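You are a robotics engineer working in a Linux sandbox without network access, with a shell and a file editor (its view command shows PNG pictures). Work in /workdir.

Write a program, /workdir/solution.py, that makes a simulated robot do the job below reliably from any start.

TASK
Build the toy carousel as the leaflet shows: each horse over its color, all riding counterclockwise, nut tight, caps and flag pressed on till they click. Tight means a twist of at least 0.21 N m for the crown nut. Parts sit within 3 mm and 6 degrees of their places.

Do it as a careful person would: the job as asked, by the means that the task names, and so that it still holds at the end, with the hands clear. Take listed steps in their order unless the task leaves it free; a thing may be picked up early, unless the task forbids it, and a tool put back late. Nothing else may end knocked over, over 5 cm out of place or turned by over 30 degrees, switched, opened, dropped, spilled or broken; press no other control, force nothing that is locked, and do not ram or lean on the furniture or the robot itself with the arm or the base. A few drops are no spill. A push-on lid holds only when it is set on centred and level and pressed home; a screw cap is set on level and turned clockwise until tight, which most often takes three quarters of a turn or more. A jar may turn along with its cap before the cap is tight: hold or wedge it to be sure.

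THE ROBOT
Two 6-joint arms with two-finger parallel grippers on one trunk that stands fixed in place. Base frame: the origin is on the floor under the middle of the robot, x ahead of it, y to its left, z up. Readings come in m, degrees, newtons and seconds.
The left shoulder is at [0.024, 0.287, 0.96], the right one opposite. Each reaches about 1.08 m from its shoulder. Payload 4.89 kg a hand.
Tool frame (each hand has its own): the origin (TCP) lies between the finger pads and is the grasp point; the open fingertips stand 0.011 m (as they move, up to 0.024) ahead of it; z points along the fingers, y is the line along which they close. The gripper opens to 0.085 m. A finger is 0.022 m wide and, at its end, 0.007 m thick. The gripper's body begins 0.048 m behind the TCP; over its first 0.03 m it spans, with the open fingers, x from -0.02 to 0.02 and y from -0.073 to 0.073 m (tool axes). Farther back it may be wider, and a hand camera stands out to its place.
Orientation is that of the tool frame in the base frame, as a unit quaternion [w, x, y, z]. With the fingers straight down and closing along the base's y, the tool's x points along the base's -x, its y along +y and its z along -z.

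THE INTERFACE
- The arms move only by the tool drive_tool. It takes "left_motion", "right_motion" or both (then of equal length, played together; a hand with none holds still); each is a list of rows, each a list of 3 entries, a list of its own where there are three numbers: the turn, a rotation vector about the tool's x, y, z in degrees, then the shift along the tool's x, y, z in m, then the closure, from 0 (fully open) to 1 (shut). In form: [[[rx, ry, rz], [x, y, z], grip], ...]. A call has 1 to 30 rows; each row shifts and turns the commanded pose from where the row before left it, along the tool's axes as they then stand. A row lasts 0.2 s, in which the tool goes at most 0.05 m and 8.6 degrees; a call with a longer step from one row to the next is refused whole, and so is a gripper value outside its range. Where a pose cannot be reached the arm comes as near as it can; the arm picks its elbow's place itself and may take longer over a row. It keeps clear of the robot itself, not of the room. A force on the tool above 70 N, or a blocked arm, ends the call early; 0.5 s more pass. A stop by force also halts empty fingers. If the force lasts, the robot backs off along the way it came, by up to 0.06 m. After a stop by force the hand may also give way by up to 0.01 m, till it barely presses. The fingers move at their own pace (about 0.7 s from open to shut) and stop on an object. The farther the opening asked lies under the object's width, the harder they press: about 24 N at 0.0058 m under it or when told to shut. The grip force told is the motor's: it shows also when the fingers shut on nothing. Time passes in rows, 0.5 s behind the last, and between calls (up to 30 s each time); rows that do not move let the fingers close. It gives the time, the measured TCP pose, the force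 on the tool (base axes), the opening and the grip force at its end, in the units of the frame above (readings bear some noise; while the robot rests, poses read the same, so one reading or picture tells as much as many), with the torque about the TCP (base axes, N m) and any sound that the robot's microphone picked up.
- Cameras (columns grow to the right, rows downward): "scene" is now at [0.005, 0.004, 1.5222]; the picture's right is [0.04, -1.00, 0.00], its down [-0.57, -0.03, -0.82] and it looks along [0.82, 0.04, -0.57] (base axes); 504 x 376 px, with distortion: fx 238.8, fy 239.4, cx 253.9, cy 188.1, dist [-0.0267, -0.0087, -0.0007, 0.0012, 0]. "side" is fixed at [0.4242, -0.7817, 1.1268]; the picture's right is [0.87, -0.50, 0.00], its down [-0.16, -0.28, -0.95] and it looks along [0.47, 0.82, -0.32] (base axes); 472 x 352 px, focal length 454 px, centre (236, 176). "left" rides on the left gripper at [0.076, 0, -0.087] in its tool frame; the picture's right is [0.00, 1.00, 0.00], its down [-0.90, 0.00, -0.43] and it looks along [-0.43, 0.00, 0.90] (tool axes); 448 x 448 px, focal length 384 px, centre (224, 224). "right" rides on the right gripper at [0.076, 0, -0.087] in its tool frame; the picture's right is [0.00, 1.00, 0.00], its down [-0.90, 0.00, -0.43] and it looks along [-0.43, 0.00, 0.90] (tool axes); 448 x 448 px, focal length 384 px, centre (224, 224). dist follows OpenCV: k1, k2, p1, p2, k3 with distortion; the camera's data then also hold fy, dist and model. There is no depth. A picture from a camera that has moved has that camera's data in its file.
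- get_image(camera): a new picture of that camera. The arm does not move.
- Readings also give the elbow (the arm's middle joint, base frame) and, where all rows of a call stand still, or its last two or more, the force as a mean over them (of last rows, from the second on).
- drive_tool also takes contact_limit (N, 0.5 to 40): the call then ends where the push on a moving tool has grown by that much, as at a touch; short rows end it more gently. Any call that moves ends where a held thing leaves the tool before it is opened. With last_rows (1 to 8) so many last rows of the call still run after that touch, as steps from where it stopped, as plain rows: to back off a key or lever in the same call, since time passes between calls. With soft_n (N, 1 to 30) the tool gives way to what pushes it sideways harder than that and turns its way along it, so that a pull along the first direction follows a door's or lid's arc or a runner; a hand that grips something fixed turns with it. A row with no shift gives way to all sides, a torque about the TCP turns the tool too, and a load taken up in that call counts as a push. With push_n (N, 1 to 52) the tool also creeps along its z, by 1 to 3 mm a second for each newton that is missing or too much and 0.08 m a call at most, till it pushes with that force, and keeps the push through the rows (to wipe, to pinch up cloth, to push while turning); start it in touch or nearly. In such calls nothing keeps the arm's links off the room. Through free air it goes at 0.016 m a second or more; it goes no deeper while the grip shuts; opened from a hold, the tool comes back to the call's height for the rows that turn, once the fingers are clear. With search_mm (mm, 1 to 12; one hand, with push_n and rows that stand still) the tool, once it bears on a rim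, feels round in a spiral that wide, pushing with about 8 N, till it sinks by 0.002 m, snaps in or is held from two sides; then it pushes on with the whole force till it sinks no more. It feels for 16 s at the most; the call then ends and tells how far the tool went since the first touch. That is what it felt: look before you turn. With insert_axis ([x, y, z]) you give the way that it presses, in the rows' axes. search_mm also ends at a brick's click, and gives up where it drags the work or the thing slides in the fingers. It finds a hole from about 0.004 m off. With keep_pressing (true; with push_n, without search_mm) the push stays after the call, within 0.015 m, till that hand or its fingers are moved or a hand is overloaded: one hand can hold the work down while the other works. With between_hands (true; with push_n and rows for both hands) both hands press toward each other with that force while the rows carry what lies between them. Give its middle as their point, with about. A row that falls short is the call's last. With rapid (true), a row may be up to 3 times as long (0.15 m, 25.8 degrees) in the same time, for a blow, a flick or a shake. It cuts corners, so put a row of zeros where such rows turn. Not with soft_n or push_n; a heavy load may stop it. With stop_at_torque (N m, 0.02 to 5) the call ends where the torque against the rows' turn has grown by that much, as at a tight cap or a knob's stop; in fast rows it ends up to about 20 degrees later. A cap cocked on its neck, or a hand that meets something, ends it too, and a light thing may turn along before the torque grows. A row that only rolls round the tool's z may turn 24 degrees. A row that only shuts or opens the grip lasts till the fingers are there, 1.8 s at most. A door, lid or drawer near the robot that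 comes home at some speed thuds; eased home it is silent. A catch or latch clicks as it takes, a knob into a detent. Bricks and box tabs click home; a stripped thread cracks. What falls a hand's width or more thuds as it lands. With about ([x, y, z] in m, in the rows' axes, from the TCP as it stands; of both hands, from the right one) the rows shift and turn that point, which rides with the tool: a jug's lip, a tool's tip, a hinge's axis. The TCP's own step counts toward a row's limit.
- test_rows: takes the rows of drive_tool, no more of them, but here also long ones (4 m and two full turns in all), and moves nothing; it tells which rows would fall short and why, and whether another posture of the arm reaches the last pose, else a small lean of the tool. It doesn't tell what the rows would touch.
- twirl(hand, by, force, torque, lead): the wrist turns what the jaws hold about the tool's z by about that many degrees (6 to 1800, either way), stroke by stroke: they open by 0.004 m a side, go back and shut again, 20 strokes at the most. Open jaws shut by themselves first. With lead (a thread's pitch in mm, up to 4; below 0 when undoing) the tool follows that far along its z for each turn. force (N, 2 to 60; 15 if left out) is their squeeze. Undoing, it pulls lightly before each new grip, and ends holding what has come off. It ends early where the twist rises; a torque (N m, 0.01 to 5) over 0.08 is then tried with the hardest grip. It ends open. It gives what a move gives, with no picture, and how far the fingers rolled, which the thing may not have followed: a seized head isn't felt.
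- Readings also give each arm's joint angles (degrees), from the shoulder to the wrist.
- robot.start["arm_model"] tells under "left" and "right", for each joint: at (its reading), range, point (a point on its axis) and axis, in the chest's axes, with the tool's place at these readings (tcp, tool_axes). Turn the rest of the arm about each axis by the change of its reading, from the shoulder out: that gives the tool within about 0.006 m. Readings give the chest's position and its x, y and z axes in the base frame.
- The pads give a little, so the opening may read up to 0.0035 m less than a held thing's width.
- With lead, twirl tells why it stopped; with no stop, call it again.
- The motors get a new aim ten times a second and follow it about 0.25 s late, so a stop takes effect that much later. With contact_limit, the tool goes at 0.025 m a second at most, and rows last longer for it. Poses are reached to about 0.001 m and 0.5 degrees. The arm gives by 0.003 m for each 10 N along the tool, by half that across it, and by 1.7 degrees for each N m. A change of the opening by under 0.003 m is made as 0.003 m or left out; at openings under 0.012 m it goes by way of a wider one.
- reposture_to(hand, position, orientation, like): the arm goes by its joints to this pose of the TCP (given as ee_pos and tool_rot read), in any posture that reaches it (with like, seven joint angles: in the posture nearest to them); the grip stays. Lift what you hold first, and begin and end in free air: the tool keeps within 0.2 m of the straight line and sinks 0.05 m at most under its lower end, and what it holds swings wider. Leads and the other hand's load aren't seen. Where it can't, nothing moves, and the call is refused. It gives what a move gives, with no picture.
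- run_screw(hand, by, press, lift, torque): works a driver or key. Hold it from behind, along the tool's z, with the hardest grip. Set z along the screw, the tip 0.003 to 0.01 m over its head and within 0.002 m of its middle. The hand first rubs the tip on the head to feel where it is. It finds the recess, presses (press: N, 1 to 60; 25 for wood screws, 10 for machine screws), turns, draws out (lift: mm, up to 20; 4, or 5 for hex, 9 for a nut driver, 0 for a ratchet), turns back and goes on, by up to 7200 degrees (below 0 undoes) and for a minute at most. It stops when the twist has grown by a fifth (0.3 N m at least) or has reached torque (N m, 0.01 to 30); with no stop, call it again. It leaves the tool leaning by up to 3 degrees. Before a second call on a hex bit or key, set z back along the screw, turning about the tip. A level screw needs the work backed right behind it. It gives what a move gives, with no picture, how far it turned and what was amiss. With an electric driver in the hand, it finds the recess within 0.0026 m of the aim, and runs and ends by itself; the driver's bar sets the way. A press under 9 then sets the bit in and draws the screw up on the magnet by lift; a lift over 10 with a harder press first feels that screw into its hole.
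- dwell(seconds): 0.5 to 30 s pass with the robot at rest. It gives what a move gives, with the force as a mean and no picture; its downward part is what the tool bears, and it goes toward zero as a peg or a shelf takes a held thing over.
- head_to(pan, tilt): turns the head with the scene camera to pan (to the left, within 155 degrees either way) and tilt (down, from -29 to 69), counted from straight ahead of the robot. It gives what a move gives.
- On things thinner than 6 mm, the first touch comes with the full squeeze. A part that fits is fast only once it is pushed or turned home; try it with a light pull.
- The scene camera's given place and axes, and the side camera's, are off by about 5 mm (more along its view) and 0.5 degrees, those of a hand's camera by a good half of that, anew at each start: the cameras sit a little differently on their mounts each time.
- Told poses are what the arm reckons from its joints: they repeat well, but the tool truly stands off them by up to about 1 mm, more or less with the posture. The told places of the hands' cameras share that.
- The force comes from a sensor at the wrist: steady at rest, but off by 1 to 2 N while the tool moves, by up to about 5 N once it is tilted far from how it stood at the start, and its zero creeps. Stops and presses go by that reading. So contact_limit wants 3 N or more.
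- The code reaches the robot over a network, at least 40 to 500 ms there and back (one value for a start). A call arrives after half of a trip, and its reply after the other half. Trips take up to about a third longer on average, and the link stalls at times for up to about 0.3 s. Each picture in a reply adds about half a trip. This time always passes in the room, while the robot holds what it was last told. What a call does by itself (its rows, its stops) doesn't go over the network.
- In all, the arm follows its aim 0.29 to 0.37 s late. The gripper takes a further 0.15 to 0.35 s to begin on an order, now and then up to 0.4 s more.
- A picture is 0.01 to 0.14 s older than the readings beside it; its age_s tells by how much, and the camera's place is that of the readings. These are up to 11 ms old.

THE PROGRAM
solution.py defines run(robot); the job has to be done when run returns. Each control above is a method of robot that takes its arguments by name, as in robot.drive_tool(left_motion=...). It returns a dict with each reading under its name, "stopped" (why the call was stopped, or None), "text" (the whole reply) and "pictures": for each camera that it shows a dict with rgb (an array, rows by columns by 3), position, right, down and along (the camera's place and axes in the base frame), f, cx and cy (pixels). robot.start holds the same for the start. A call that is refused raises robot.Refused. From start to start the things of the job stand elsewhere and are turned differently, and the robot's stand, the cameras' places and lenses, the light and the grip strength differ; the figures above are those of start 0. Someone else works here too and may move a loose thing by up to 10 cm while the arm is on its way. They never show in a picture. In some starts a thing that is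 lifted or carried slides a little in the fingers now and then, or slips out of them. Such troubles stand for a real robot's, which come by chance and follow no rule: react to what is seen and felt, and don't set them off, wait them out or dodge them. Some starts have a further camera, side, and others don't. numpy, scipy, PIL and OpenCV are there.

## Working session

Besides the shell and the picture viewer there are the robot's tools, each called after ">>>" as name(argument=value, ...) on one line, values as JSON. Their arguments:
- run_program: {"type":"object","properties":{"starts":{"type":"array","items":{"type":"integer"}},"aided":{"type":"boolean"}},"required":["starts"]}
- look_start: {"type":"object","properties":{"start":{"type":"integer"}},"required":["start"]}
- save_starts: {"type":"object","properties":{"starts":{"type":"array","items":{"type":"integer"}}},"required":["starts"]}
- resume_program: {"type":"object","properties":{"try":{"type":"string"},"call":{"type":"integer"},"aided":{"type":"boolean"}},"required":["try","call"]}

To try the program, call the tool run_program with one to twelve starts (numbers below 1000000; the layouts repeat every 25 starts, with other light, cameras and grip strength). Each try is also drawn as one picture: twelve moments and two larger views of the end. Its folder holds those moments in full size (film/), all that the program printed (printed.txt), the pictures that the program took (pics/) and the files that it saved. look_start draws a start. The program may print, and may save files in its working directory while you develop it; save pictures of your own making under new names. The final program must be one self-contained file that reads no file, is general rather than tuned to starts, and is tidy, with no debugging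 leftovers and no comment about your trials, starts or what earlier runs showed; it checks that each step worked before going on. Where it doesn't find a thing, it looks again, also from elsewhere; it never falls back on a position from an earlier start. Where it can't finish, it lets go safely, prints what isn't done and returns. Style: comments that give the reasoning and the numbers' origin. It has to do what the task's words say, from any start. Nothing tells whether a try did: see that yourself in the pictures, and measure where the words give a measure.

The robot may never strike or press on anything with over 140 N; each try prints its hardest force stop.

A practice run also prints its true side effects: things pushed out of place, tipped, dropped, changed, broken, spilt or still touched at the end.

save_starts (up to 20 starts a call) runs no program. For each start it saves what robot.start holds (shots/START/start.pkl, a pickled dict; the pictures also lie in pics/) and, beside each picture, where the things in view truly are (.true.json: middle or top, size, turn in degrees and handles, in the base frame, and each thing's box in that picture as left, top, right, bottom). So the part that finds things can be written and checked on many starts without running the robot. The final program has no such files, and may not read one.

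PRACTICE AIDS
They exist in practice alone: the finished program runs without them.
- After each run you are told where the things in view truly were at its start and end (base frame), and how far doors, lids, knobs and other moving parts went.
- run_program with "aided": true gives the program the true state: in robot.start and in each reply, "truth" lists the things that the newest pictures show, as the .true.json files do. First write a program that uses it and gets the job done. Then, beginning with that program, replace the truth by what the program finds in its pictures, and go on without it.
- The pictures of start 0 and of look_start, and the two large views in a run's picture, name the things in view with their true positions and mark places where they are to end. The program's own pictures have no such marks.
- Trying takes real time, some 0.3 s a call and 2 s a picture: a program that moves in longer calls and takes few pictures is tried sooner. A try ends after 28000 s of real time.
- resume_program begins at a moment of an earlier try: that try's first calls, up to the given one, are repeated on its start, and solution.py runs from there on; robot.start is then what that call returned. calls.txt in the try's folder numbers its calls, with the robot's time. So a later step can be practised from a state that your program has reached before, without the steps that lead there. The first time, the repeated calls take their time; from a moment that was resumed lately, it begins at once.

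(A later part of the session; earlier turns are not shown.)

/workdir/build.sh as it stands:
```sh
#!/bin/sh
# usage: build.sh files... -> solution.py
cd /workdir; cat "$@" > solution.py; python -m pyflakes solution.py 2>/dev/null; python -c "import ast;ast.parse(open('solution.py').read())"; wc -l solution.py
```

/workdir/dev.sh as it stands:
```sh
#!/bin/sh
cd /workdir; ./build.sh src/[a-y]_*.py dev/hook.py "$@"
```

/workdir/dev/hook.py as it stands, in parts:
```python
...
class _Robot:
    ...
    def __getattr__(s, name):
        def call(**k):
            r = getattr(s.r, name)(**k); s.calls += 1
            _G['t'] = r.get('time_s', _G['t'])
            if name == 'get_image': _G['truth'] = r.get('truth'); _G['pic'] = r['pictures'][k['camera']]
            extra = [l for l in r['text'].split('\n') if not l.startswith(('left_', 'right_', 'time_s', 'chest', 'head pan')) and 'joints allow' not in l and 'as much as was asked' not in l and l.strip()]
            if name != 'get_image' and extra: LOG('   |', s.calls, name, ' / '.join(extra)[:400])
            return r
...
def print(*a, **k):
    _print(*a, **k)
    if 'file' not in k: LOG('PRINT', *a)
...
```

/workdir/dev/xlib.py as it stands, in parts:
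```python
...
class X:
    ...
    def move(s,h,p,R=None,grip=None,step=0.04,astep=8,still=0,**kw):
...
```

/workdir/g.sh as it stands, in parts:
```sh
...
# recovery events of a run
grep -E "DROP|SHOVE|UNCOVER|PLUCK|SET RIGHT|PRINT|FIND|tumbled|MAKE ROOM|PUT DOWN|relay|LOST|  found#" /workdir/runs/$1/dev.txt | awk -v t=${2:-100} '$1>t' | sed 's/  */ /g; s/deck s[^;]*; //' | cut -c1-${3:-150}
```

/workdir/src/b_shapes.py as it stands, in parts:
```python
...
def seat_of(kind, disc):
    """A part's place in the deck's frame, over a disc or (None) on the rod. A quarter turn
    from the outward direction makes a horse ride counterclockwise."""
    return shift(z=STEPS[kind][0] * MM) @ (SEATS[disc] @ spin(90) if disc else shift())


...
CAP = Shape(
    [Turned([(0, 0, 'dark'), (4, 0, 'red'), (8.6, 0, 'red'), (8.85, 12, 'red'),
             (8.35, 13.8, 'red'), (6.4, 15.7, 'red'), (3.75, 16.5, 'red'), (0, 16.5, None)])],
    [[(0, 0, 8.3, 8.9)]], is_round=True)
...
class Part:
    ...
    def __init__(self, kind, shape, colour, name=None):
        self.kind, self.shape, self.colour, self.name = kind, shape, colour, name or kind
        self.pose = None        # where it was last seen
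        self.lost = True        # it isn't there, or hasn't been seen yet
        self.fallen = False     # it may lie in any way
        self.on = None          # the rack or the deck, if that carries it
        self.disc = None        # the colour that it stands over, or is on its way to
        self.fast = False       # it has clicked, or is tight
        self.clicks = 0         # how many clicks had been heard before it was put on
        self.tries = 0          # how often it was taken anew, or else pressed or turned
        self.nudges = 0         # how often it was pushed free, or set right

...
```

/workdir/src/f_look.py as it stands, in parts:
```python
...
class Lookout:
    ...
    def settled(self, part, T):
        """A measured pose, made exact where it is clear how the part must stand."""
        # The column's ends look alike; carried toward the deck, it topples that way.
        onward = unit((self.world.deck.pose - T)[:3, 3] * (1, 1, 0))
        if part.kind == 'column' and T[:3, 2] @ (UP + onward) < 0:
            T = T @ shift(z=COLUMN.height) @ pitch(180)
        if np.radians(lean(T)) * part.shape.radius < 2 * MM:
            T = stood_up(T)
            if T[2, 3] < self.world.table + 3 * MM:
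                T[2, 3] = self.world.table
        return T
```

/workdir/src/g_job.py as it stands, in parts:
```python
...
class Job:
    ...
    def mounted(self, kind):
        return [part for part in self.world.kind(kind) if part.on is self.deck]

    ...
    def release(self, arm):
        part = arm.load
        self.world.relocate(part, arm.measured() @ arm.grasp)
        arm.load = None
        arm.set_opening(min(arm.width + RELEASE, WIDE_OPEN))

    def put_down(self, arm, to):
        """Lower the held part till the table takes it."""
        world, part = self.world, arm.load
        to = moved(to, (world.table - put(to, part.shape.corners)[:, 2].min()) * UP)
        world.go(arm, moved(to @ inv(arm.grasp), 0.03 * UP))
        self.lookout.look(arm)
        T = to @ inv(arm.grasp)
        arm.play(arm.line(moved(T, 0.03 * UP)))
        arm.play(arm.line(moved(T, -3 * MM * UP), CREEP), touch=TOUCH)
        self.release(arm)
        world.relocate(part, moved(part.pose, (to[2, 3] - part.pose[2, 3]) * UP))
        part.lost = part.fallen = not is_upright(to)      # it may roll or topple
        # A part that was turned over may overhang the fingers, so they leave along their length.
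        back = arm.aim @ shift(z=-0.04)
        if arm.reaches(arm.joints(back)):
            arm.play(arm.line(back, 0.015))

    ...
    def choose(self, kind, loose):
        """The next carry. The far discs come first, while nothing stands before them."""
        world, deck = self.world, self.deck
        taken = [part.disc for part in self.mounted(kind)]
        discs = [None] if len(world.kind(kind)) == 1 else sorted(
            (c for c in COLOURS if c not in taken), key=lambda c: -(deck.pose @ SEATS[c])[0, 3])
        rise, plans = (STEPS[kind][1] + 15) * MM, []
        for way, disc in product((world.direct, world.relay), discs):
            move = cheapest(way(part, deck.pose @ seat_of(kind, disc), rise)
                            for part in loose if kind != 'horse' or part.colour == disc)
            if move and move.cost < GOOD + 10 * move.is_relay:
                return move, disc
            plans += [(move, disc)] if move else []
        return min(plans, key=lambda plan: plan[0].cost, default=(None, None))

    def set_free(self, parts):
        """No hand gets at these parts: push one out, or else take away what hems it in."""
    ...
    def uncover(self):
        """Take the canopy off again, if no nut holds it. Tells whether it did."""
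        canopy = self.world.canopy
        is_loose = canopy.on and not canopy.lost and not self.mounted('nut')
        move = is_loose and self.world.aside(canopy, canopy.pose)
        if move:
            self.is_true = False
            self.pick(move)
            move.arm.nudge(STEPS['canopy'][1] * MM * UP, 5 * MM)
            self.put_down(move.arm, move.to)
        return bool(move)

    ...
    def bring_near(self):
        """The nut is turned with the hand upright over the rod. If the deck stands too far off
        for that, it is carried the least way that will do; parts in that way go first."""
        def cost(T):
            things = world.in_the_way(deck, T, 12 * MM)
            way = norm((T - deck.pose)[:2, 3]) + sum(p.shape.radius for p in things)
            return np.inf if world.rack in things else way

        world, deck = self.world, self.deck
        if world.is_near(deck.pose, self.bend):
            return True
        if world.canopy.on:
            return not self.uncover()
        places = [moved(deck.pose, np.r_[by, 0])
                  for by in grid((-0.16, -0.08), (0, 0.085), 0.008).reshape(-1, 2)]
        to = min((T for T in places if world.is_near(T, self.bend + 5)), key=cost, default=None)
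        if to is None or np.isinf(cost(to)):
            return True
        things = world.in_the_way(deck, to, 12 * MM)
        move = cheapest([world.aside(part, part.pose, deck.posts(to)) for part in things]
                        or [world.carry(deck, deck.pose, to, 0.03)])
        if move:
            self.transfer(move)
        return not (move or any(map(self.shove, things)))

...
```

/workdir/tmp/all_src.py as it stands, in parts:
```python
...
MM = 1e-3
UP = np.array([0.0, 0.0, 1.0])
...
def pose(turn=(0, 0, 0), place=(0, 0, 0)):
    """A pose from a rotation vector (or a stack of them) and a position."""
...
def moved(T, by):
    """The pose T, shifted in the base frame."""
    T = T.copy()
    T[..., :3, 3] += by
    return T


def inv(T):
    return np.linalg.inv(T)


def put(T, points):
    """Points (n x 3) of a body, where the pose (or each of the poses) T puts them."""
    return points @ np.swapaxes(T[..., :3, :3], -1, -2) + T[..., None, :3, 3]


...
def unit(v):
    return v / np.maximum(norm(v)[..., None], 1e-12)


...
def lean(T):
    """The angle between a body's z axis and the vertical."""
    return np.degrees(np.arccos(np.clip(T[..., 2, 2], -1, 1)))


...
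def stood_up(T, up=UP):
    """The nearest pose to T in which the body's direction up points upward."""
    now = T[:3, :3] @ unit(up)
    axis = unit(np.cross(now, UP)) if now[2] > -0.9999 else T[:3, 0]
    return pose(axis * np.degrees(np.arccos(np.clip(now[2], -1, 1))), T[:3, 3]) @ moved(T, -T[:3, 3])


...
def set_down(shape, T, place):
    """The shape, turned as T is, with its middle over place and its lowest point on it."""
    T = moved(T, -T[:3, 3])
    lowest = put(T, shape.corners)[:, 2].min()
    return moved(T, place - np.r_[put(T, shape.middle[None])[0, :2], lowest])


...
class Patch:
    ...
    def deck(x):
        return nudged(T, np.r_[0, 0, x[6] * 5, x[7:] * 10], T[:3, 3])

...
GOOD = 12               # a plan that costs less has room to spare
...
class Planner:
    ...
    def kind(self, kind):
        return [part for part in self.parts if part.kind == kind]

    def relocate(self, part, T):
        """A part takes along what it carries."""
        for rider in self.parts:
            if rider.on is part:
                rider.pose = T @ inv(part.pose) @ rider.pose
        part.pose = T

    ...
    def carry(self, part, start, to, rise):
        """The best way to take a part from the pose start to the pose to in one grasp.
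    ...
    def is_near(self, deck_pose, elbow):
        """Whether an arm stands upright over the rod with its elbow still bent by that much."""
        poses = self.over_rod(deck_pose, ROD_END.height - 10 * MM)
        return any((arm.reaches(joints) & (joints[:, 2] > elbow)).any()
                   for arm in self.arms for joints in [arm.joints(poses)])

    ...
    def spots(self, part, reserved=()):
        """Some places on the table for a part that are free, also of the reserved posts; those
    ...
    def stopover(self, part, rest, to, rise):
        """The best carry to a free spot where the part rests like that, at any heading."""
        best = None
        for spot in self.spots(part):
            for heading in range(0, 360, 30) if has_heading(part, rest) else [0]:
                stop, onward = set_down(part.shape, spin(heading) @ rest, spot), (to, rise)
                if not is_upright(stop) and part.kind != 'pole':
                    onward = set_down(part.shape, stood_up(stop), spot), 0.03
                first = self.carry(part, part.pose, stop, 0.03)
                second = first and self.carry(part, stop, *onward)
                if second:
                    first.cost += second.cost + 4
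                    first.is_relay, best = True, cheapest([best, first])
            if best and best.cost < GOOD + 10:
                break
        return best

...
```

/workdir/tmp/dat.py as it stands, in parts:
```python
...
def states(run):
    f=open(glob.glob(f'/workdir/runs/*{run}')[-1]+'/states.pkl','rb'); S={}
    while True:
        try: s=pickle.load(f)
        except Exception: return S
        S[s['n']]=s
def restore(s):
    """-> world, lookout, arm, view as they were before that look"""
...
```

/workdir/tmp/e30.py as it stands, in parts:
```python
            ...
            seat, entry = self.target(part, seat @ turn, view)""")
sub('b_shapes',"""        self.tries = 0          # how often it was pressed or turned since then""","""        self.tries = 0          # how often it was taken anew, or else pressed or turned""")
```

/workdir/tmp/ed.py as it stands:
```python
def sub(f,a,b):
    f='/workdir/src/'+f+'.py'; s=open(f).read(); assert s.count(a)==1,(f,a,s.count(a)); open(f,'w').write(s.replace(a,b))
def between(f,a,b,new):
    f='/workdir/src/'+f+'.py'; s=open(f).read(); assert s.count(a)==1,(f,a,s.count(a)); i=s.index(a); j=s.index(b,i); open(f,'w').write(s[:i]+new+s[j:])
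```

```bash
cd /workdir; grep -E "PLAN|PRINT|PUT DOWN|TRUE|SET RIGHT|FIND|END" runs/021_start57/dev.txt | cut -c1-120 | head -120
```

```text
  92.3   PUT DOWN deck [834.   12.9 740.8]
 103.6 PLAN column None left cost 1.3  tilt 22/22 0.2s
 155.5 PLAN pole yellow right cost 0.6  tilt 8/7 0.7s
 189.9 PLAN pole green right cost 1.1  tilt 15/15 0.6s
 219.5 PLAN pole blue right cost 0.3  tilt 8/7 0.4s
 248.8 PLAN pole white right cost 0.7  tilt 8/7 0.3s
 278.9 PLAN pole pink right cost 0.7  tilt 15/15 0.1s
 309.7 PLAN yellow horse yellow right cost 2.5  tilt 22/22 0.2s
 347.3 PLAN blue horse blue right cost 2.0  tilt 23/22 1.0s
 387.8 PLAN white horse white right cost 2.1  tilt 22/22 0.9s
 434.8 PLAN pink horse pink right cost 2.4  tilt 23/23 1.0s
 472.9 PLAN green horse green right cost 6.8 relay tilt 0/0 7.4s
 493.1   PUT DOWN green horse [710.5 150.  739.1]
 510.4 PLAN green horse green left cost 1.6  tilt 23/22 0.3s
 552.7 PLAN cap yellow right cost 4.1  tilt 22/22 1.9s
 596.2 PLAN cap green left cost 5.2  tilt 22/22 2.1s
 643.1 PLAN cap blue right cost 2.8  tilt 15/15 1.6s
 663.2 PRINT Trouble: the cap slipped out of the fingers
 667.4 FIND cap@blue
 679.8 PLAN cap blue right cost 2.8  tilt 15/15 1.1s
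 716.5 PLAN cap white left cost 5.2  tilt 22/23 0.5s
 762.4 PLAN cap pink right cost 14.5 relay tilt 2/1 7.1s
 787.2   PUT DOWN cap [657.6   7.9 749.5]
 802.8 FIND cap@pink
 834.9 PLAN cap pink right cost 14.3 relay tilt 6/6 10.7s
 861.1   PUT DOWN cap [657.5   7.9 749.5]
 872.4 FIND cap@pink
 902.6 PLAN cap pink right cost 14.3 relay tilt 4/4 12.1s
 927.8   PUT DOWN cap [657.4   7.8 749.6]
 938.9 FIND cap@pink
 968.8 PLAN cap pink right cost 14.3 relay tilt 3/1 9.7s
 992.1   PUT DOWN cap [657.2   7.8 749.5]
1003.4 FIND cap@pink
1033.4 PLAN cap pink right cost 14.3 relay tilt 7/6 10.2s
1056.7   PUT DOWN cap [657.1   7.7 749.5]
1067.9 FIND cap@pink
1097.7 PLAN cap pink right cost 14.3 relay tilt 4/4 11.5s
1122.0   PUT DOWN cap [656.9   7.6 749.6]
1133.3 FIND cap@pink
1163.7 PLAN cap pink right cost 14.2 relay tilt 2/0 10.1s
1187.2   PUT DOWN cap [656.6   7.5 749.5]
1198.6 FIND cap@pink
1228.4 PLAN cap pink right cost 14.3 relay tilt 6/6 10.7s
1252.5   PUT DOWN cap [656.5   7.5 749.5]
1264.0 FIND cap@pink
1293.9 PLAN cap pink right cost 14.2 relay tilt 1/0 10.9s
1318.4   PUT DOWN cap [656.5   7.5 749.5]
1329.8 FIND cap@pink
1359.6 PLAN cap pink right cost 14.2 relay tilt 2/1 11.5s
1384.6   PUT DOWN cap [656.6   7.5 749.5]
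1396.0 FIND cap@pink
1425.9 PLAN cap pink right cost 14.2 relay tilt 1/0 11.6s
1451.3   PUT DOWN cap [656.5   7.5 749.5]
1462.7 FIND cap@pink
1492.5 PLAN cap pink right cost 14.3 relay tilt 6/6 11.2s
1517.7   PUT DOWN cap [656.5   7.5 749.5]
1529.0 FIND cap@pink
1559.5 PLAN cap pink right cost 14.3 relay tilt 7/6 10.3s
1583.3   PUT DOWN cap [656.4   7.4 749.5]
1594.7 FIND cap@pink
1624.2 PLAN cap pink right cost 14.3 relay tilt 7/7 10.5s
1648.0   PUT DOWN cap [656.3   7.4 749.5]
1659.4 FIND cap@pink
1689.3 PLAN cap pink right cost 14.3 relay tilt 1/1 9.6s
1711.7   PUT DOWN cap [656.3   7.4 749.5]
1723.0 FIND cap@pink
1753.0 PLAN cap pink right cost 14.2 relay tilt 1/0 10.8s
1777.4   PUT DOWN cap [656.3   7.4 749.5]
1788.8 FIND cap@pink
1819.2 PLAN cap pink right cost 14.2 relay tilt 3/3 11.3s
1844.0   PUT DOWN cap [656.2   7.3 749.6]
1855.4 FIND cap@pink
1885.3 PLAN cap pink right cost 14.3 relay tilt 6/6 10.9s
1910.1   PUT DOWN cap [656.2   7.3 749.5]
1921.6 FIND cap@pink
1952.4 PLAN cap pink right cost 14.4 relay tilt 3/3 11.7s
1978.0   PUT DOWN cap [656.    7.2 749.6]
1989.5 FIND cap@pink
2020.9 PLAN cap pink right cost 14.2 relay tilt 3/3 12.0s
2046.7   PUT DOWN cap [656.2   7.3 749.6]
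2058.1 FIND cap@pink
2088.8 PLAN cap pink right cost 14.3 relay tilt 6/6 10.8s
2112.9   PUT DOWN cap [656.2   7.3 749.5]
2124.1 FIND cap@pink
2153.9 PLAN cap pink right cost 14.3 relay tilt 2/1 10.4s
2177.6   PUT DOWN cap [656.1   7.3 749.5]
2188.9 FIND cap@pink
2219.6 PLAN cap pink right cost 14.3 relay tilt 1/1 10.6s
2243.6   PUT DOWN cap [656.1   7.3 749.5]
2255.0 FIND cap@pink
2285.7 PLAN cap pink right cost 14.4 relay tilt 5/5 10.5s
2309.6   PUT DOWN cap [656.1   7.3 749.6]
2320.9 FIND cap@pink
2350.8 PLAN cap pink right cost 14.4 relay tilt 0/0 10.6s
2375.0   PUT DOWN cap [656.    7.2 749.5]
2386.4 FIND cap@pink
2416.7 PLAN cap pink right cost 14.5 relay tilt 2/1 10.8s
2441.1   PUT DOWN cap [660.    8.2 749.5]
2453.1 FIND cap@pink
2483.1 PLAN cap pink right cost 14.4 relay tilt 2/0 10.8s
2506.6   PUT DOWN cap [659.9   8.2 749.5]
2517.9 FIND cap@pink
2547.8 PLAN cap pink right cost 14.4 relay tilt 2/1 11.6s
2571.9   PUT DOWN cap [659.8   8.2 749.5]
2583.5 FIND cap@pink
2613.4 PLAN cap pink right cost 14.5 relay tilt 2/1 12.0s
2638.1   PUT DOWN cap [659.7   8.2 749.5]
2649.5 FIND cap@pink
2679.6 PLAN cap pink right cost 14.4 relay tilt 2/1 12.0s
2704.3   PUT DOWN cap [659.4   8.2 749.6]
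2715.7 FIND cap@pink
2745.6 PLAN cap pink right cost 14.4 relay tilt 2/0 10.9s
2768.7   PUT DOWN cap [659.3   8.2 749.5]
2780.0 FIND cap@pink
2809.8 PLAN cap pink right cost 14.4 relay tilt 2/0 11.7s
2834.3   PUT DOWN cap [659.3   8.2 749.5]
2845.4 FIND cap@pink
2875.2 PLAN cap pink right cost 14.4 relay tilt 4/4 10.7s
2898.2   PUT DOWN cap [659.2   8.2 749.6]
2909.5 FIND cap@pink
```

View /workdir/runs/021_start57/film.png

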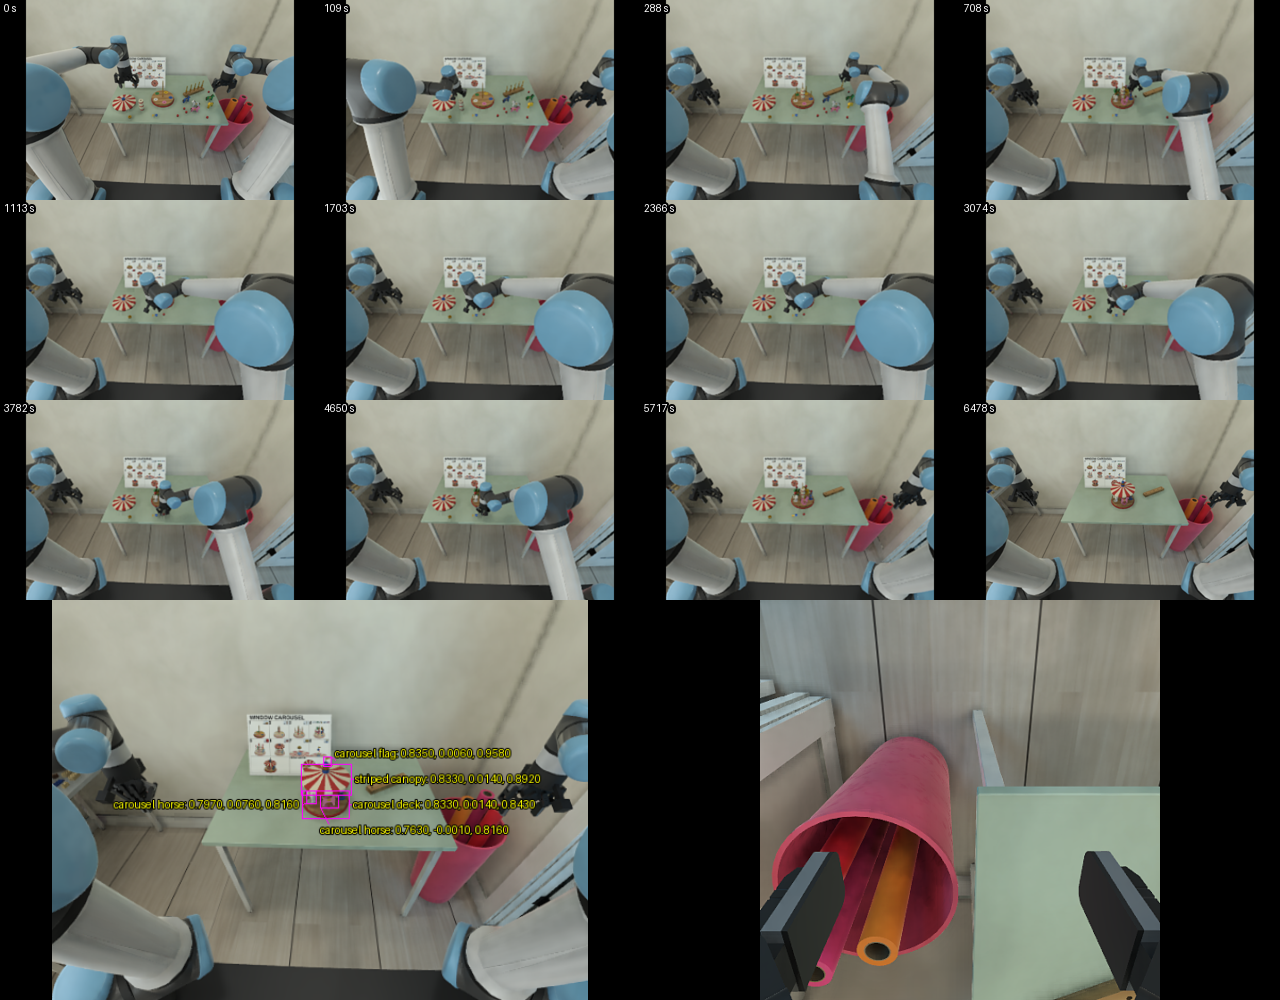

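```bash
cd /workdir; awk '$1>640 && $1<940' runs/021_start57/dev.txt | sed 's/  */ /g; s/deck s[^;]*; //' | cut -c1-220; echo ...; awk '$1>5560 && $1<5900' runs/021_start57/dev.txt | sed 's/  */ /g; s/deck s[^;]*; //' | grep -v "down\|push" | cut -c1-200
```

```text
 643.1 look#67 l c298 0.4s cap@green s0.99 h1.00 n62 d[-2.7 1.2 -0.1] l1.9 E[-20.4 82.4 1.2] t0
 643.1 PLAN cap blue right cost 2.8 tilt 15/15 1.6s
 655.1 look#68 r c302 0.3s cap s1.00 h1.00 n52 d[ 0.4 -0.1 -1.6] l0.0 E[40.6 11.2 -0.6] t0
 661.3 picked w16.7
 663.2 | 306 drive_tool stopped in row 6 (right hand): the held thing left the tool; the commanded pose is now the measured one
 663.2 PRINT Trouble: the cap slipped out of the fingers
 667.4 FIND cap@blue
 671.2 look#69 r c311 0.3s deck s0.99 h0.93 n171 d[ 0.2 0.1 -0.3] l0.1 E[ 0.2 -0.8 -1. ] t0 y-0
 679.8 found#72 cap@blue [ 890.9 -106.3 747.1] lean 88 E[ -16. -93.7 -109.6] t0
 679.8 PLAN cap blue right cost 2.8 tilt 15/15 1.1s
 687.8 look#73 r c320 0.3s cap s1.00 h1.00 n53 d[ 0.1 -0. 0. ] l0.0 E[-0.2 -1.3 -0.6] t0
 694.0 picked w17.6
 696.8 look#74 r c325 0.4s *cap@blue s0.82 h0.97 n39 d[-0.2 -0.9 -0.1] l0.0 E[-0. -1.5 -0.7] t1 ; pole@blue s0.81 h0.90 n43 d[ 0.5 -0.5 0. ] l1.3 E[-0.4 -2. -0.7] t2
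 703.3 down4 free h 1.5 xy-entry [0.4 0.4] xy-seat [ 2.5 -0.4] F [-1.5 -0.8 0.6]
 706.5 push z 876.8 F [-2.1 -0.8 3. ]
 708.0 push z 876.6 F [-2.1 -1.2 5.7]
 709.6 push z 876.4 F [-1.8 -1. 8.8]
 711.2 push z 875.9 F [-1.7 -1.1 14. ]
 712.7 | 333 drive_tool heard: snap
 712.7 push z 873.9 F [-1.7 -1.3 14.1]
 716.5 look#75 r c336 0.3s cap@blue s0.92 h1.00 n56 d[ 0.2 0.5 -0. ] l0.3 E[-0.1 -1.2 -0.7] t0
 716.5 PLAN cap white left cost 5.2 tilt 22/23 0.5s
 731.8 look#76 l c341 0.1s cap s1.00 h1.00 n53 d[-0.3 -0.9 1.6] l0.0 E[-0.6 -1.9 1. ] t0
 738.0 picked w17.6
 743.0 look#77 l c346 0.4s *cap@white s0.87 h0.93 n40 d[ 0.3 -0.6 -0.2] l0.0 E[-0.5 -1.6 0.6] t0 ; pole@white s0.83 h0.95 n54 d[-1.1 0.5 0. ] l0.6 E[ 0. -0. 1.] t0
 744.9 look#78 l c348 0.4s *cap@white s0.85 h0.90 n37 d[-0.2 0. 0.2] l0.0 E[-0.8 -2.1 0.3] t0 ; pole@white s0.91 h0.91 n53 d[ 0. -0.5 0.1] l0.8 E[ 0. -0.6 1.1] t0
 751.4 down4 free h 1.4 xy-entry [-0.3 -0.1] xy-seat [-1.3 0.6] F [-1. -2.6 0.7]
 754.3 push z 878.1 F [-0.8 -2.8 4. ]
 755.9 push z 877.6 F [-0.2 -2.7 8.1]
 757.4 push z 877.4 F [-0.2 -2.9 12. ]
 759.0 | 355 drive_tool heard: snap
 759.0 push z 876.3 F [-0.7 -2.7 14. ]
 762.4 look#79 l c358 0.4s cap@white s0.91 h1.00 n60 d[-0.9 -0.2 0.1] l0.5 E[-0.4 -1. 1.2] t0
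 762.4 PLAN cap pink right cost 14.5 relay tilt 2/1 7.1s
 781.0 look#80 r c362 0.3s cap@blue s1.00 h1.00 n52 d[-0.4 -0.1 -1.6] l87.7 E[ 56.6 -51.8 -109.6] t0
 787.2 picked w17.2
 787.2 PUT DOWN cap [657.6 7.9 749.5]
 793.5 look#81 r c367 0.3s *cap@pink s0.97 h0.95 n42 d[ 1.4 -1.2 0.1] l89.6 E[-138.2 -77.8 -78.6] t0 ; deck s1.00 h0.15 n13 d[0. 0. 0.] l0.1 E[ 0. -0.5 -1.1] t0 y-0
 802.8 FIND cap@pink
 814.9 look#82 l c375 0.3s deck s0.99 h0.91 n137 d[-0.2 -1.1 1.6] l0.1 E[-0.1 -1.6 0.5] t0 y-0
 834.9 found#85 cap@pink [657.1 8. 747.6] lean 91 E[-137.4 -75.9 -109.6] t0
 834.9 PLAN cap pink right cost 14.3 relay tilt 6/6 10.7s
 852.4 found#86 cap@pink [649. -66.6 748.2] lean 91 E[-174.4 -17.5 -109. ] t0
 852.4 look#86 r c386 0.6s cap@pink s0.00 h1.00 n52 d[ -8. -74.6 0.5] l91.3 E[-174.4 -17.5 -109. ] t0
 854.7 look#87 r c388 0.3s cap@pink s0.99 h1.00 n52 d[0.1 0.4 0. ] l91.3 E[-174.3 -17.1 -109. ] t0
 861.1 picked w16.7
 861.1 PUT DOWN cap [657.5 7.9 749.5]
 863.1 look#88 r c393 0.3s *cap@pink s0.97 h0.97 n38 d[ 0.5 -1.5 0.2] l89.5 E[-137. -77.5 -78.7] t0 ; deck s0.92 h0.13 n11 d[0. 0. 0.] l0.1 E[ 0. -0.6 -0.7] t0 y0
 869.3 touch z 768.4 F [-0.8 -1.3 1.1]
 872.4 FIND cap@pink
 882.5 look#89 l c400 0.3s deck s0.99 h0.91 n138 d[-0.1 -0.9 1.1] l0.1 E[-0.1 -1.6 0.5] t0 y-0
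 902.6 found#92 cap@pink [658.5 8.8 747.8] lean 91 E[-135.9 -75. -109.4] t0
 902.6 PLAN cap pink right cost 14.3 relay tilt 4/4 12.1s
 921.5 look#93 r c411 0.3s cap@pink s1.00 h1.00 n51 d[ 0.6 0.5 -1.6] l91.2 E[-135.3 -74.6 -111. ] t0
 927.8 picked w16.7
 927.8 PUT DOWN cap [657.4 7.8 749.6]
 929.6 look#94 r c416 0.3s *cap@pink s0.98 h0.95 n39 d[ 0.5 -1.1 -0.7] l89.7 E[-137.4 -77.8 -78.8] t0 ; deck s0.92 h0.14 n11 d[0. 0. 0.] l0.1 E[ 0.3 -0.8 -0.8] t0 y-0
 938.9 FIND cap@pink
...
5569.9 look#514 l c2028 0.4s deck s0.99 h0.91 n144 d[ 0.2 -0.7 1.4] l0.1 E[ 0.1 -1.6 0.6] t0 y-0
5590.9 found#517 cap@pink [655.5 8.1 747.6] lean 91 E[-137.9 -75.4 -109.5] t0
5590.9 PLAN cap pink right cost 14.2 relay tilt 5/5 15.0s
5613.9 look#518 r c2039 0.4s cap@pink s1.00 h1.00 n51 d[ 0.6 0.4 -1.6] l90.6 E[-137.3 -75. -111.1] t0
5620.4 picked w16.7
5620.4 PUT DOWN cap [656.4 7.4 749.6]
5622.2 look#519 r c2044 0.4s *cap@pink s0.94 h0.97 n36 d[-0.1 -1.5 -0.6] l89.4 E[-136.8 -76.6 -77.9] t0 ; deck s1.00 h0.20 n21 d[-0.2 -0. 0.3] l0.1 E[ 0. -1. -0.8] t0 y-0
5631.9 FIND cap@pink
5642.0 look#520 l c2051 0.4s deck s0.99 h0.90 n141 d[-0.1 -0.8 1.2] l0.1 E[-0. -1.9 0.5] t0 y-0
5662.1 found#523 cap@pink [655.3 7.8 747.7] lean 92 E[-138. -75.6 -109.6] t0
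5662.1 PLAN cap pink right cost 14.2 relay tilt 2/0 13.5s
5683.7 look#524 r c2062 0.5s cap@pink s1.00 h1.00 n51 d[ 0.4 0.5 -1.6] l91.6 E[-137.7 -75.1 -111.2] t0
5690.1 picked w16.7
5690.1 PUT DOWN cap [656.4 7.4 749.5]
5691.9 look#525 r c2067 0.4s *cap@pink s0.92 h0.98 n40 d[-0.2 -1.5 -0.5] l89.7 E[-136.5 -77.3 -77.6] t0 ; deck s0.98 h0.22 n20 d[-0.1 -0.1 0.3] l0.1 E[ 0.1 -1. -0.8] t0 y-1
5701.5 FIND cap@pink
5711.6 look#526 l c2074 0.3s deck s0.99 h0.91 n143 d[-0. -0.6 1.3] l0.1 E[ 0. -1.6 0.6] t0 y-0
5732.9 found#529 cap@pink [656. 7.1 747.7] lean 92 E[-137.2 -76.2 -109.6] t0
5732.9 PLAN cap pink right cost 14.2 relay tilt 2/0 12.9s
5753.6 look#530 r c2085 0.4s cap@pink s1.00 h1.00 n50 d[ 0.4 0.5 -1.6] l92.0 E[-136.8 -75.7 -111.2] t0
5760.0 picked w16.7
5760.0 PUT DOWN cap [656.2 7.3 749.5]
5761.9 look#531 r c2090 0.4s *cap@pink s0.97 h0.98 n40 d[-0.2 -1.6 -0.6] l89.4 E[-135.6 -76.7 -78.7] t0 ; deck s1.00 h0.19 n21 d[-0. 0. 0.2] l0.1 E[ 0. -0.9 -0.7] t0 y-3
5771.6 FIND cap@pink
5781.7 look#532 l c2097 0.4s deck s0.97 h0.93 n156 d[-0.1 -0.3 1.2] l0.1 E[-0. -1.2 0.5] t0 y-0
5801.8 found#535 cap@pink [654.8 7.6 747.4] lean 91 E[-138.4 -75.7 -109.7] t0
5801.8 PLAN cap pink right cost 14.3 relay tilt 1/1 13.3s
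5822.9 look#536 r c2108 0.4s cap@pink s1.00 h1.00 n50 d[ 0.5 0.6 -1.6] l91.2 E[-138. -75.2 -111.3] t0
5829.4 picked w16.7
5829.4 PUT DOWN cap [656.2 7.3 749.5]
5831.2 look#537 r c2113 0.4s *cap@pink s0.92 h0.95 n39 d[-0. -1.1 -0.7] l89.7 E[-135.6 -76.1 -77.9] t0 ; deck s1.00 h0.19 n20 d[-0.3 -0.1 0.2] l0.1 E[ 0.1 -1. -0.8] t0 y-0
5840.8 FIND cap@pink
5850.9 look#538 l c2120 0.3s deck s0.99 h0.90 n143 d[-0. -0.5 1.2] l0.1 E[ 0. -1.6 0.5] t0 y-0
5871.5 found#541 cap@pink [655.9 7.2 747.3] lean 90 E[-137.4 -76.1 -109.7] t0
5871.5 PLAN cap pink right cost 14.2 relay tilt 1/1 13.8s
5893.6 look#542 r c2131 0.5s cap@pink s1.00 h1.00 n50 d[ 0.7 0.3 -1.6] l90.1 E[-136.7 -75.8 -111.3] t0
```

```bash
cd /workdir/tmp; cat > w2.py <<'E'
from dat import *
S=states('021_start57'); w,lo,arm,v=restore(S[93])
w.bare[:]=(w.cells[...,0]>0.56)&(w.cells[...,0]<1.1)&(abs(w.cells[...,1])<0.55)
cap=[p for p in w.kind('cap') if p.on is None][0]
to=w.deck.pose@seat_of('cap','pink'); rise=(9.5+15)*MM
print('deck',w.deck.pose[:3,3],'seat',to[:3,3])
m=w.carry(cap,to,to,rise); print('at seat',m.arm.name,m.cost,180-lean(m.to@inv(m.grasp)),m.opening, (m.to@inv(m.grasp))[:3,:3])
for spot in w.spots(cap):
    st=set_down(CAP,stood_up(cap.pose),spot)
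    a=w.carry(cap,cap.pose,st,0.03); b=w.carry(cap,st,to,rise)
    print(spot,a and (a.arm.name,a.cost),b and (b.arm.name,b.cost))
for p in w.parts:
    if p.on is None: print(p.name,p.pose[:3,3],lean(p.pose))
E
OMP_NUM_THREADS=1 python w2.py; awk '$1>5890' ../runs/021_start57/dev.txt | sed 's/  */ /g; s/deck s[^;]*; //' | grep -v "down\|push" | cut -c1-200 | head -30
```

```text
deck [0.83 0.01 0.74] seat [ 0.76 -0.    0.85]
at seat left 4.030125940827769 22.397050458802 0.0315 [[-0.73  0.62  0.3 ]
 [ 0.57  0.79 -0.24]
 [-0.38 -0.   -0.92]]
[0.66 0.   0.74] None ('left', np.float64(4.002071858086613))
[ 0.66 -0.07  0.74] None ('left', np.float64(4.010407047324756))
[0.6  0.04 0.74] None ('left', np.float64(4.002182798396532))
[0.7  0.08 0.74] None ('left', np.float64(4.00209701148003))
[ 0.59 -0.03  0.74] None ('left', np.float64(4.00237767668643))
deck [0.83 0.01 0.74] 0.13041181469892218
canopy [0.79 0.36 0.74] 0.0
rack [ 0.96 -0.29  0.74] 0.0
flag [0.65 0.05 0.75] 89.91680339958697
nut [0.63 0.27 0.74] 0.0
cap [0.66 0.01 0.75] 91.23309424488396
5893.6 look#542 r c2131 0.5s cap@pink s1.00 h1.00 n50 d[ 0.7 0.3 -1.6] l90.1 E[-136.7 -75.8 -111.3] t0
5900.1 picked w17.2
5900.1 PUT DOWN cap [656.2 7.3 749.5]
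5901.9 look#543 r c2136 0.4s *cap@pink s0.87 h0.98 n44 d[ 0.3 -1.5 -0.5] l89.7 E[-136. -77.6 -78.2] t0 ; deck s1.00 h0.21 n22 d[-0.3 -0.1 0.3] l0.1 E[ 0. -1.1 -0.7] t0 y-2
5911.6 FIND cap@pink
5921.7 look#544 l c2143 0.4s deck s0.98 h0.89 n145 d[-0.1 -0.5 1.2] l0.1 E[-0.1 -1.5 0.5] t0 y-0
5933.5 found#547 cap@pink [655.5 8.2 749.2] lean 91 E[-137.7 -75.1 -108. ] t0
5933.5 PLAN cap pink right cost 15.3 relay tilt 54/38 2.1s
5948.6 look#548 r c2153 0.5s cap@pink s1.00 h1.00 n47 d[-0.5 1.4 -1.6] l91.1 E[-138.1 -73.7 -109.6] t0
5955.5 picked w16.7
5955.5 PUT DOWN cap [660. 0. 743.4]
5962.1 look#549 r c2158 0.4s *cap@pink s1.00 h0.83 n34 d[ 0.3 -0.9 0.3] l0.4 E[-137.3 -76.5 -79.3] t0 ; deck s0.96 h0.87 n93 d[ 0. 1. -0.] l0.1 E[-0.1 -0.5 -1.1] t0 y0
5968.0 touch z 765.8 F [-6.1 -1.3 -2.6]
5971.1 PLAN cap pink left cost 4.0 tilt 23/22 0.9s
5982.9 look#550 l c2166 0.4s cap@pink s1.00 h1.00 n54 d[ 2.8 -0.3 1.6] l0.2 E[-134. -75.6 -108. ] t0
5989.4 picked w17.6
5992.5 look#551 l c2171 0.6s *cap@pink s0.93 h0.91 n31 d[-0.3 -0.6 -0.1] l0.9 E[-64.4 53.4 36.8] t0 ; pole@pink s0.85 h0.91 n51 d[-0.2 -0.5 0.5] l0.4 E[-0.8 -1.2 1.5] t0
6008.4 | 2179 drive_tool heard: snap
6011.9 look#552 l c2182 0.4s cap@pink s0.96 h1.00 n59 d[-0.4 -0.5 -0.1] l0.4 E[-63.8 54.6 1.4] t0
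6023.9 look#553 r c2186 1.2s yellow horse s0.94 h0.99 n117 d[ 0.8 0.1 -1.8] l0.7 E[ 0. -0.8 -0.3] t0 y0 ; green horse s0.94 h0.96 n109 d[-0.6 1.2 -1.8] l1.9 E[ 0.5 -1.2 -1.3] t2 y0 ; blue horse s0.95 
6031.8 look#554 r c2190 0.7s blue horse s0.99 h0.99 n172 d[-0.6 -0.1 0.1] l0.6 E[-0.9 -1.1 -0.1] t0 y-0
6045.6 look#555 r c2198 0.7s blue horse s0.93 h0.99 n181 d[-0.3 -0.2 0. ] l0.2 E[-0.5 -0.8 -0. ] t0 y-0
6045.6 SET RIGHT blue horse
6059.5 look#556 l c2202 0.6s green horse s0.97 h1.00 n95 d[-0.3 -0.7 1.5] l1.8 E[ 0. -2.1 0.3] t2 y-0
6073.3 look#557 l c2210 0.6s green horse s0.97 h1.00 n95 d[-0. -0.7 -0.1] l0.2 E[-0.1 -2.1 1.3] t0 y0
6073.3 SET RIGHT green horse
6073.3 TRUE UP False
6086.1 look#558 r c2214 1.5s yellow horse s0.91 h0.99 n118 d[ 0.6 0.6 -1.7] l0.7 E[ 0.1 -0.9 -0.5] t0 y0 ; green horse s0.94 h0.99 n107 d[ 0.5 0.8 -1.7] l0.2 E[ 0.4 -1.3 -0.4] t0 y0 ; blue horse s0.97
6086.1 TRUE UP True
6086.1 PLAN canopy None left cost 0.4 tilt 8/7 0.3s
```

```bash
cd /workdir/tmp; cat > e31.py <<'E'
from ed import *
sub('f_look',"""            T = stood_up(T)
            if T[2, 3] < self.world.table + 3 * MM:
                T[2, 3] = self.world.table
        return T""","""            T = stood_up(T)
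        # Heights are measured to 2 or 3 mm, so what is that near the table rests on it.
        gap = put(T, part.shape.corners)[:, 2].min() - self.world.table
        return moved(T, -gap * UP) if gap < 3.5 * MM else T""")
sub('g_job',"""            if move and move.cost < GOOD + 10 * move.is_relay:
                return move, disc
            plans += [(move, disc)] if move else []
""","""            plans += [(move, disc)] if move else []
            if move and move.cost < GOOD + 10 * move.is_relay:
                break
""")
sub('g_job',"""        is_loose = canopy.on and not canopy.lost and not self.mounted('nut')
""","""        is_loose = canopy.on and not canopy.lost and not self.mounted('nut') and canopy.stops < 6
""")
sub('g_job',"""        self.release(arm)
        world.relocate(part, moved(part.pose, (to[2, 3] - part.pose[2, 3]) * UP))
""","""        self.release(arm)
        part.stops += 1
        world.relocate(part, moved(part.pose, (to[2, 3] - part.pose[2, 3]) * UP))
""")
sub('b_shapes',"""        self.nudges = 0 ""","""        self.stops = 0          # how often it was set down on the table
        self.nudges = 0 """)
sub('e_plan',"""        for spot in self.spots(part):
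            for heading in range(0, 360, 30) if has_heading""","""        # Three stops should do; if it takes more, other spots are tried.
        for spot in self.spots(part)[part.stops // 3 % 4:]:
            for heading in range(0, 360, 30) if has_heading""")
sub('g_job',"""        if world.is_near(deck.pose, self.bend):
            return True
        if world.canopy.on:
            return not self.uncover()
        places""","""        if world.is_near(deck.pose, 12 if world.canopy.on else self.bend):
            return True
        places""")
sub('g_job',"""        if to is None or np.isinf(cost(to)):
            return True
""","""        if to is None or np.isinf(cost(to)):
            return True
        if world.canopy.on:
            return not self.uncover()
""")
E
python e31.py; cat > w2.py <<'E'
from dat import *
S=states('021_start57'); w,lo,arm,v=restore(S[93])
w.bare[:]=(w.cells[...,0]>0.56)&(w.cells[...,0]<1.1)&(abs(w.cells[...,1])<0.55)
cap=[p for p in w.kind('cap') if p.on is None][0]
cap.pose=lo.settled(cap,cap.pose); print(cap.pose[:3,3]/MM,w.table)
to=w.deck.pose@seat_of('cap','pink'); rise=(9.5+15)*MM
for spot in w.spots(cap):
    st=set_down(CAP,stood_up(cap.pose),spot)
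    a=w.carry(cap,cap.pose,st,0.03); b=w.carry(cap,st,to,rise)
    print(spot,a and (a.arm.name,a.cost),b and (b.arm.name,b.cost))
# how marginal is the stand-up?
P=cap.pose
for dl in (-4,-2,0,2,4):
    row=[]
    for dh in (-15,-7,0,7,15):
        T=pose((0,0,dh),P[:3,3])@moved(P,-P[:3,3]); T=pose(unit(np.cross(UP,T[:3,2]))*dl,T[:3,3])@moved(T,-T[:3,3]); cap.pose=T=lo.settled(cap,T)
        a=w.carry(cap,T,set_down(CAP,stood_up(T),w.spots(cap)[0]),0.03); row.append('%5.1f'%a.cost if a else '  -  ')
    print(dl,*row)
E
OMP_NUM_THREADS=1 python w2.py; cat mock.py
```

```text
[658.54   8.79 748.23] 0.7391423369180433
[0.66 0.   0.74] ('right', np.float64(7.330789419081896)) ('left', np.float64(4.002071858086613))
[ 0.66 -0.07  0.74] ('right', np.float64(7.331750456763438)) ('left', np.float64(4.010407047324756))
[0.6  0.04 0.74] ('right', np.float64(7.33190546295099)) ('left', np.float64(4.002182798396532))
[0.7  0.08 0.74] ('right', np.float64(7.4880075884653525)) ('left', np.float64(4.00209701148003))
[ 0.59 -0.03  0.74] ('right', np.float64(7.330792799186131)) ('left', np.float64(4.00237767668643))
-4   7.0   7.0   6.9   6.9   9.0
-2   7.2   7.2   7.1   7.1   9.8
0   7.4   7.4   7.3   7.3  10.9
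2   7.7   7.6   7.5   7.5  22.2
4   8.2   8.1   8.1   8.1  22.9
"""planning-only mock: python mock.py mode first last   (mode: plain | moved | drop:<kind>)"""
import sys,io,contextlib
from dat import *
class Refused(Exception): pass
class Fake:
    Refused=Refused
    def __init__(s,n):
        s.start=lay.robot(n).start; s.r={k:v for k,v in s.start.items() if k!='pictures'}; s.r.update(text='',stopped=None); s.T={h:Arm(s,h).aim for h in('left','right')}; s.block=0; s.t=0
    def drive_tool(s,**k):
        for h in s.T:
            for t,p,g in k.get(h+'_motion',[]):
                assert norm(np.array(t))<8.6 and norm(np.array(p))<0.05,(t,p)
                s.T[h]=s.T[h]@pose(t,p); s.t+=0.2; s.r[h+'_gripper_width']=max(s.block,0.085*(1-g))
            s.r[h+'_ee_pos']=s.T[h][:3,3]; s.r[h+'_tool_rot']=np.roll(Rotation.from_matrix(s.T[h][:3,:3]).as_quat(),1)
        s.t+=0.9; return dict(s.r)
    def dwell(s,seconds): return s.r
    def twirl(s,**k): return dict(s.r,stopped='torque asked for')
LYING=(0,90,0); RESTS=dict(column=[shift(),pitch(90)],pole=[pitch(90)],horse=[shift(),pose((90,0,0)),pose((-90,0,0))],cap=[shift(),pitch(90),pitch(180)],nut=[shift(),pitch(90),pitch(180)],flag=FLAG_RESTS,canopy=[shift()])
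def free(w,p,T,gap=0.012):
    P=w.posts(p); q=p.posts(T)
    return (norm(q[:,None,:2]-P[:,:2])-q[:,None,3]-P[:,3]).min()>gap and 0.57<T[0,3]<1.05 and abs(T[1,3])<0.5
def trial(n,mode,seed=0,verbose=False):
    rng=np.random.default_rng(n*100+seed); r=Fake(n); j=Job(r); w=j.world; lo=j.lookout; log=[]
    src=lay.layout(globals(),n); w.bare[(w.cells[...,0]>0.56)&(w.cells[...,0]<1.05)&(abs(w.cells[...,1])<0.55)]=True
    hs=[p for p in src if p.kind=='horse']; rng.shuffle(hs)
    for p in w.parts:
        c=[q for q in (hs if p.kind=='horse' else src) if q.kind==p.kind]
        if c: p.pose=c[0].pose; p.lost=False; (hs if p.kind=='horse' else src).remove(c[0])
    for p,hole in zip(w.kind('pole'),RACK_HOLES): p.pose,p.on,p.lost=w.rack.pose@hole,w.rack,False
    def scatter(p,rests,around=None,reach=0.12):
        for _ in range(2000):
            xy=rng.uniform((0.58,-0.4),(1.0,0.4)) if around is None else around+rng.uniform(-reach,reach,2)
            T=set_down(p.shape,spin(rng.uniform(0,360))@rests[rng.integers(len(rests))],np.r_[xy,w.table])
            if free(w,p,T,0.025 if around is None else 0.002) and (around is not None or p.kind not in('flag','nut') or xy[0]<0.83 and xy[1]>-0.02): p.pose=T; p.lost=False; return
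    for p in w.parts:
        if p.pose is None: scatter(p,RESTS[p.kind][:5 if p.kind=='flag' else 1])
    if mode=='moved':
        for _ in range(500):
            a=rng.uniform(0,6.3); T=moved(w.deck.pose,np.r_[np.cos(a),np.sin(a),0]*rng.uniform(0.06,0.1))
            if free(w,w.deck,T,0.005) and T[0,3]<0.9: w.deck.pose=T; break
    lo.survey=lambda:None; lo.inspect=lambda p:None
    def look(arm,*c):
        if arm.load: w.relocate(arm.load,arm.aim@arm.grasp)
        return types.SimpleNamespace(tool=arm.aim,fits={})
    lo.look=look; lo.rod_top=lambda v:put(w.deck.pose,ROD_END.height*UP[None])[0]
    def find(p):
        if p.kind=='pole': p.pose=set_down(p.shape,pose(LYING),np.r_[p.pose[:2,3],w.table])
        p.lost=p.fallen=False
    lo.find=find
    def lower(arm,seat,entry,tool): arm.play(arm.line(seat@inv(arm.grasp))); return True
    j.lower=lower
    def push(arm,p,most,travel):
        if most>30 or mode=='press' and 0: r.r['text']='heard snap'; arm.note(r.r); r.r['text']=''; p.fast=True
    j.push=push
    on=Arm.nudge
    for a in w.arms: a.nudge=(lambda a:lambda by,step=ROW_SHIFT,touch=None:on(a,by,step) or bool(touch))(a)
    orf=j.reach_for
    def reach_for(m):
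        r.block=0; orf(m); r.block=m.width
        log.append('%s%s:%s%.0f'%(m.part.kind[:3],'~'*m.is_relay,m.arm.name[0],m.cost))
    j.reach_for=reach_for
    ot=j.tighten
    def tighten(nut): ot(nut); nut.fast=True; nut.pose=w.set_on(nut)
    j.tighten=tighten
    oi=j.insert; state=dict(k=rng.integers(len(w.kind(mode[5:]))) if mode.startswith('drop') else -1)
    def insert(arm,to):
        p=arm.load
        if mode=='drop:'+p.kind:
            state['k']-=1
            if state['k']==-1:
                arm.load=None; s=rng.uniform()**2; scatter(p,RESTS[p.kind],(1-s)*arm.origin[0][:2,3]+s*to[:2,3],0.1); p.disc=None
                arm.play(arm.through(w.climb(arm,arm.aim,0.12)[1:],arm.aim))
                log.append('DROP(%.2f,%.2f,l%.0f,h%.0f)'%(*p.pose[:2,3],lean(p.pose),bearing(p.pose[:2,2 if 45<lean(p.pose)<135 else 0]))); raise Trouble('dropped')
        oi(arm,to)
    j.insert=insert
    d0=w.deck.pose[:2,3].copy(); out=io.StringIO(); t=time.process_time(); ok=True
    with contextlib.redirect_stdout(out):
        try: j.build()
        except Trouble as e: ok=False
        j.finish()
    tr=[l for l in dict.fromkeys(out.getvalue().split('\n')) if l.startswith('Trouble') and 'dropped' not in l]
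    odd=[l for l in log if '~' in l or 'DROP' in l or 'dec' in l or int(l.split(':')[1][1:])>9]
    if verbose or not ok or tr or mode!='plain' and 0: print(n,seed,'OK ' if ok else 'FAIL','deck',d0,'->',w.deck.pose[:2,3]-d0,'t%.0f cpu%.0f'%(r.t,time.process_time()-t),' '.join(odd),tr,flush=True)
    return ok,j
if __name__=='__main__':
    mode=sys.argv[1]; res=[trial(n%25,mode,n//25,len(sys.argv)>4)[0] for n in range(int(sys.argv[2]),int(sys.argv[3]))]; print(mode,sum(res),'of',len(res))
```

```bash
cd /workdir; sed -i "s/            _G\['t'\] = r.get('time_s', _G\['t'\])/            _G['t'] = r.get('time_s', _G['t'])\n            if _G['t'] > 3600: raise RuntimeError('dev time limit')/" dev/hook.py; cd tmp; export OMP_NUM_THREADS=1; (timeout 560 python mock.py moved 0 20 > m1.txt 2>&1 &) ; sleep 3; timeout 550 python mock.py drop:horse 0 12 v; cat m1.txt
```

```text
0 0 OK  deck [0.8  0.08] -> [0. 0.] t591 cpu33 DROP(0.69,-0.03,l0,h-134) fla~:l12 []
1 0 OK  deck [0.79 0.06] -> [0. 0.] t640 cpu51 DROP(0.80,-0.24,l90,h69) hor~:r9 hor~:r17 fla~:l12 []
2 0 OK  deck [0.85 0.04] -> [0. 0.] t655 cpu53 hor~:r6 DROP(0.80,0.16,l90,h80) hor~:l16 fla~:l14 []
3 0 OK  deck [0.81 0.09] -> [0. 0.] t643 cpu63 DROP(0.93,0.12,l0,h97) hor~:r6 fla~:l12 fla~:r12 []
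4 0 OK  deck [ 0.84 -0.03] -> [0. 0.] t636 cpu59 DROP(0.95,-0.15,l0,h-136) hor~:r6 hor~:r7 fla~:l12 []
5 0 OK  deck [ 0.82 -0.01] -> [0. 0.] t618 cpu40 DROP(0.85,-0.32,l90,h-76) hor~:r17 fla~:l12 []
6 0 OK  deck [ 0.83 -0.02] -> [0. 0.] t663 cpu57 DROP(0.69,0.04,l90,h20) hor~:r21 hor~:l16 fla~:l13 []
7 0 OK  deck [0.85 0.01] -> [-0.01  0.01] t674 cpu78 dec:l0 hor~:r6 DROP(0.67,-0.08,l90,h38) hor~:r18 hor~:l17 fla~:l12 []
8 0 OK  deck [0.81 0.08] -> [0. 0.] t583 cpu29 DROP(0.84,-0.06,l0,h-125) fla~:l14 []
9 0 OK  deck [0.82 0.06] -> [0. 0.] t641 cpu46 DROP(0.80,-0.12,l90,h162) hor~:r6 hor~:r17 fla~:l13 []
```

```bash
cd /workdir; cat tmp/m1.txt; sleep 20; cat tmp/m1.txt; pgrep -fa mock; ./dev.sh dev/drops.py
```

```text
2426 solution.py
```

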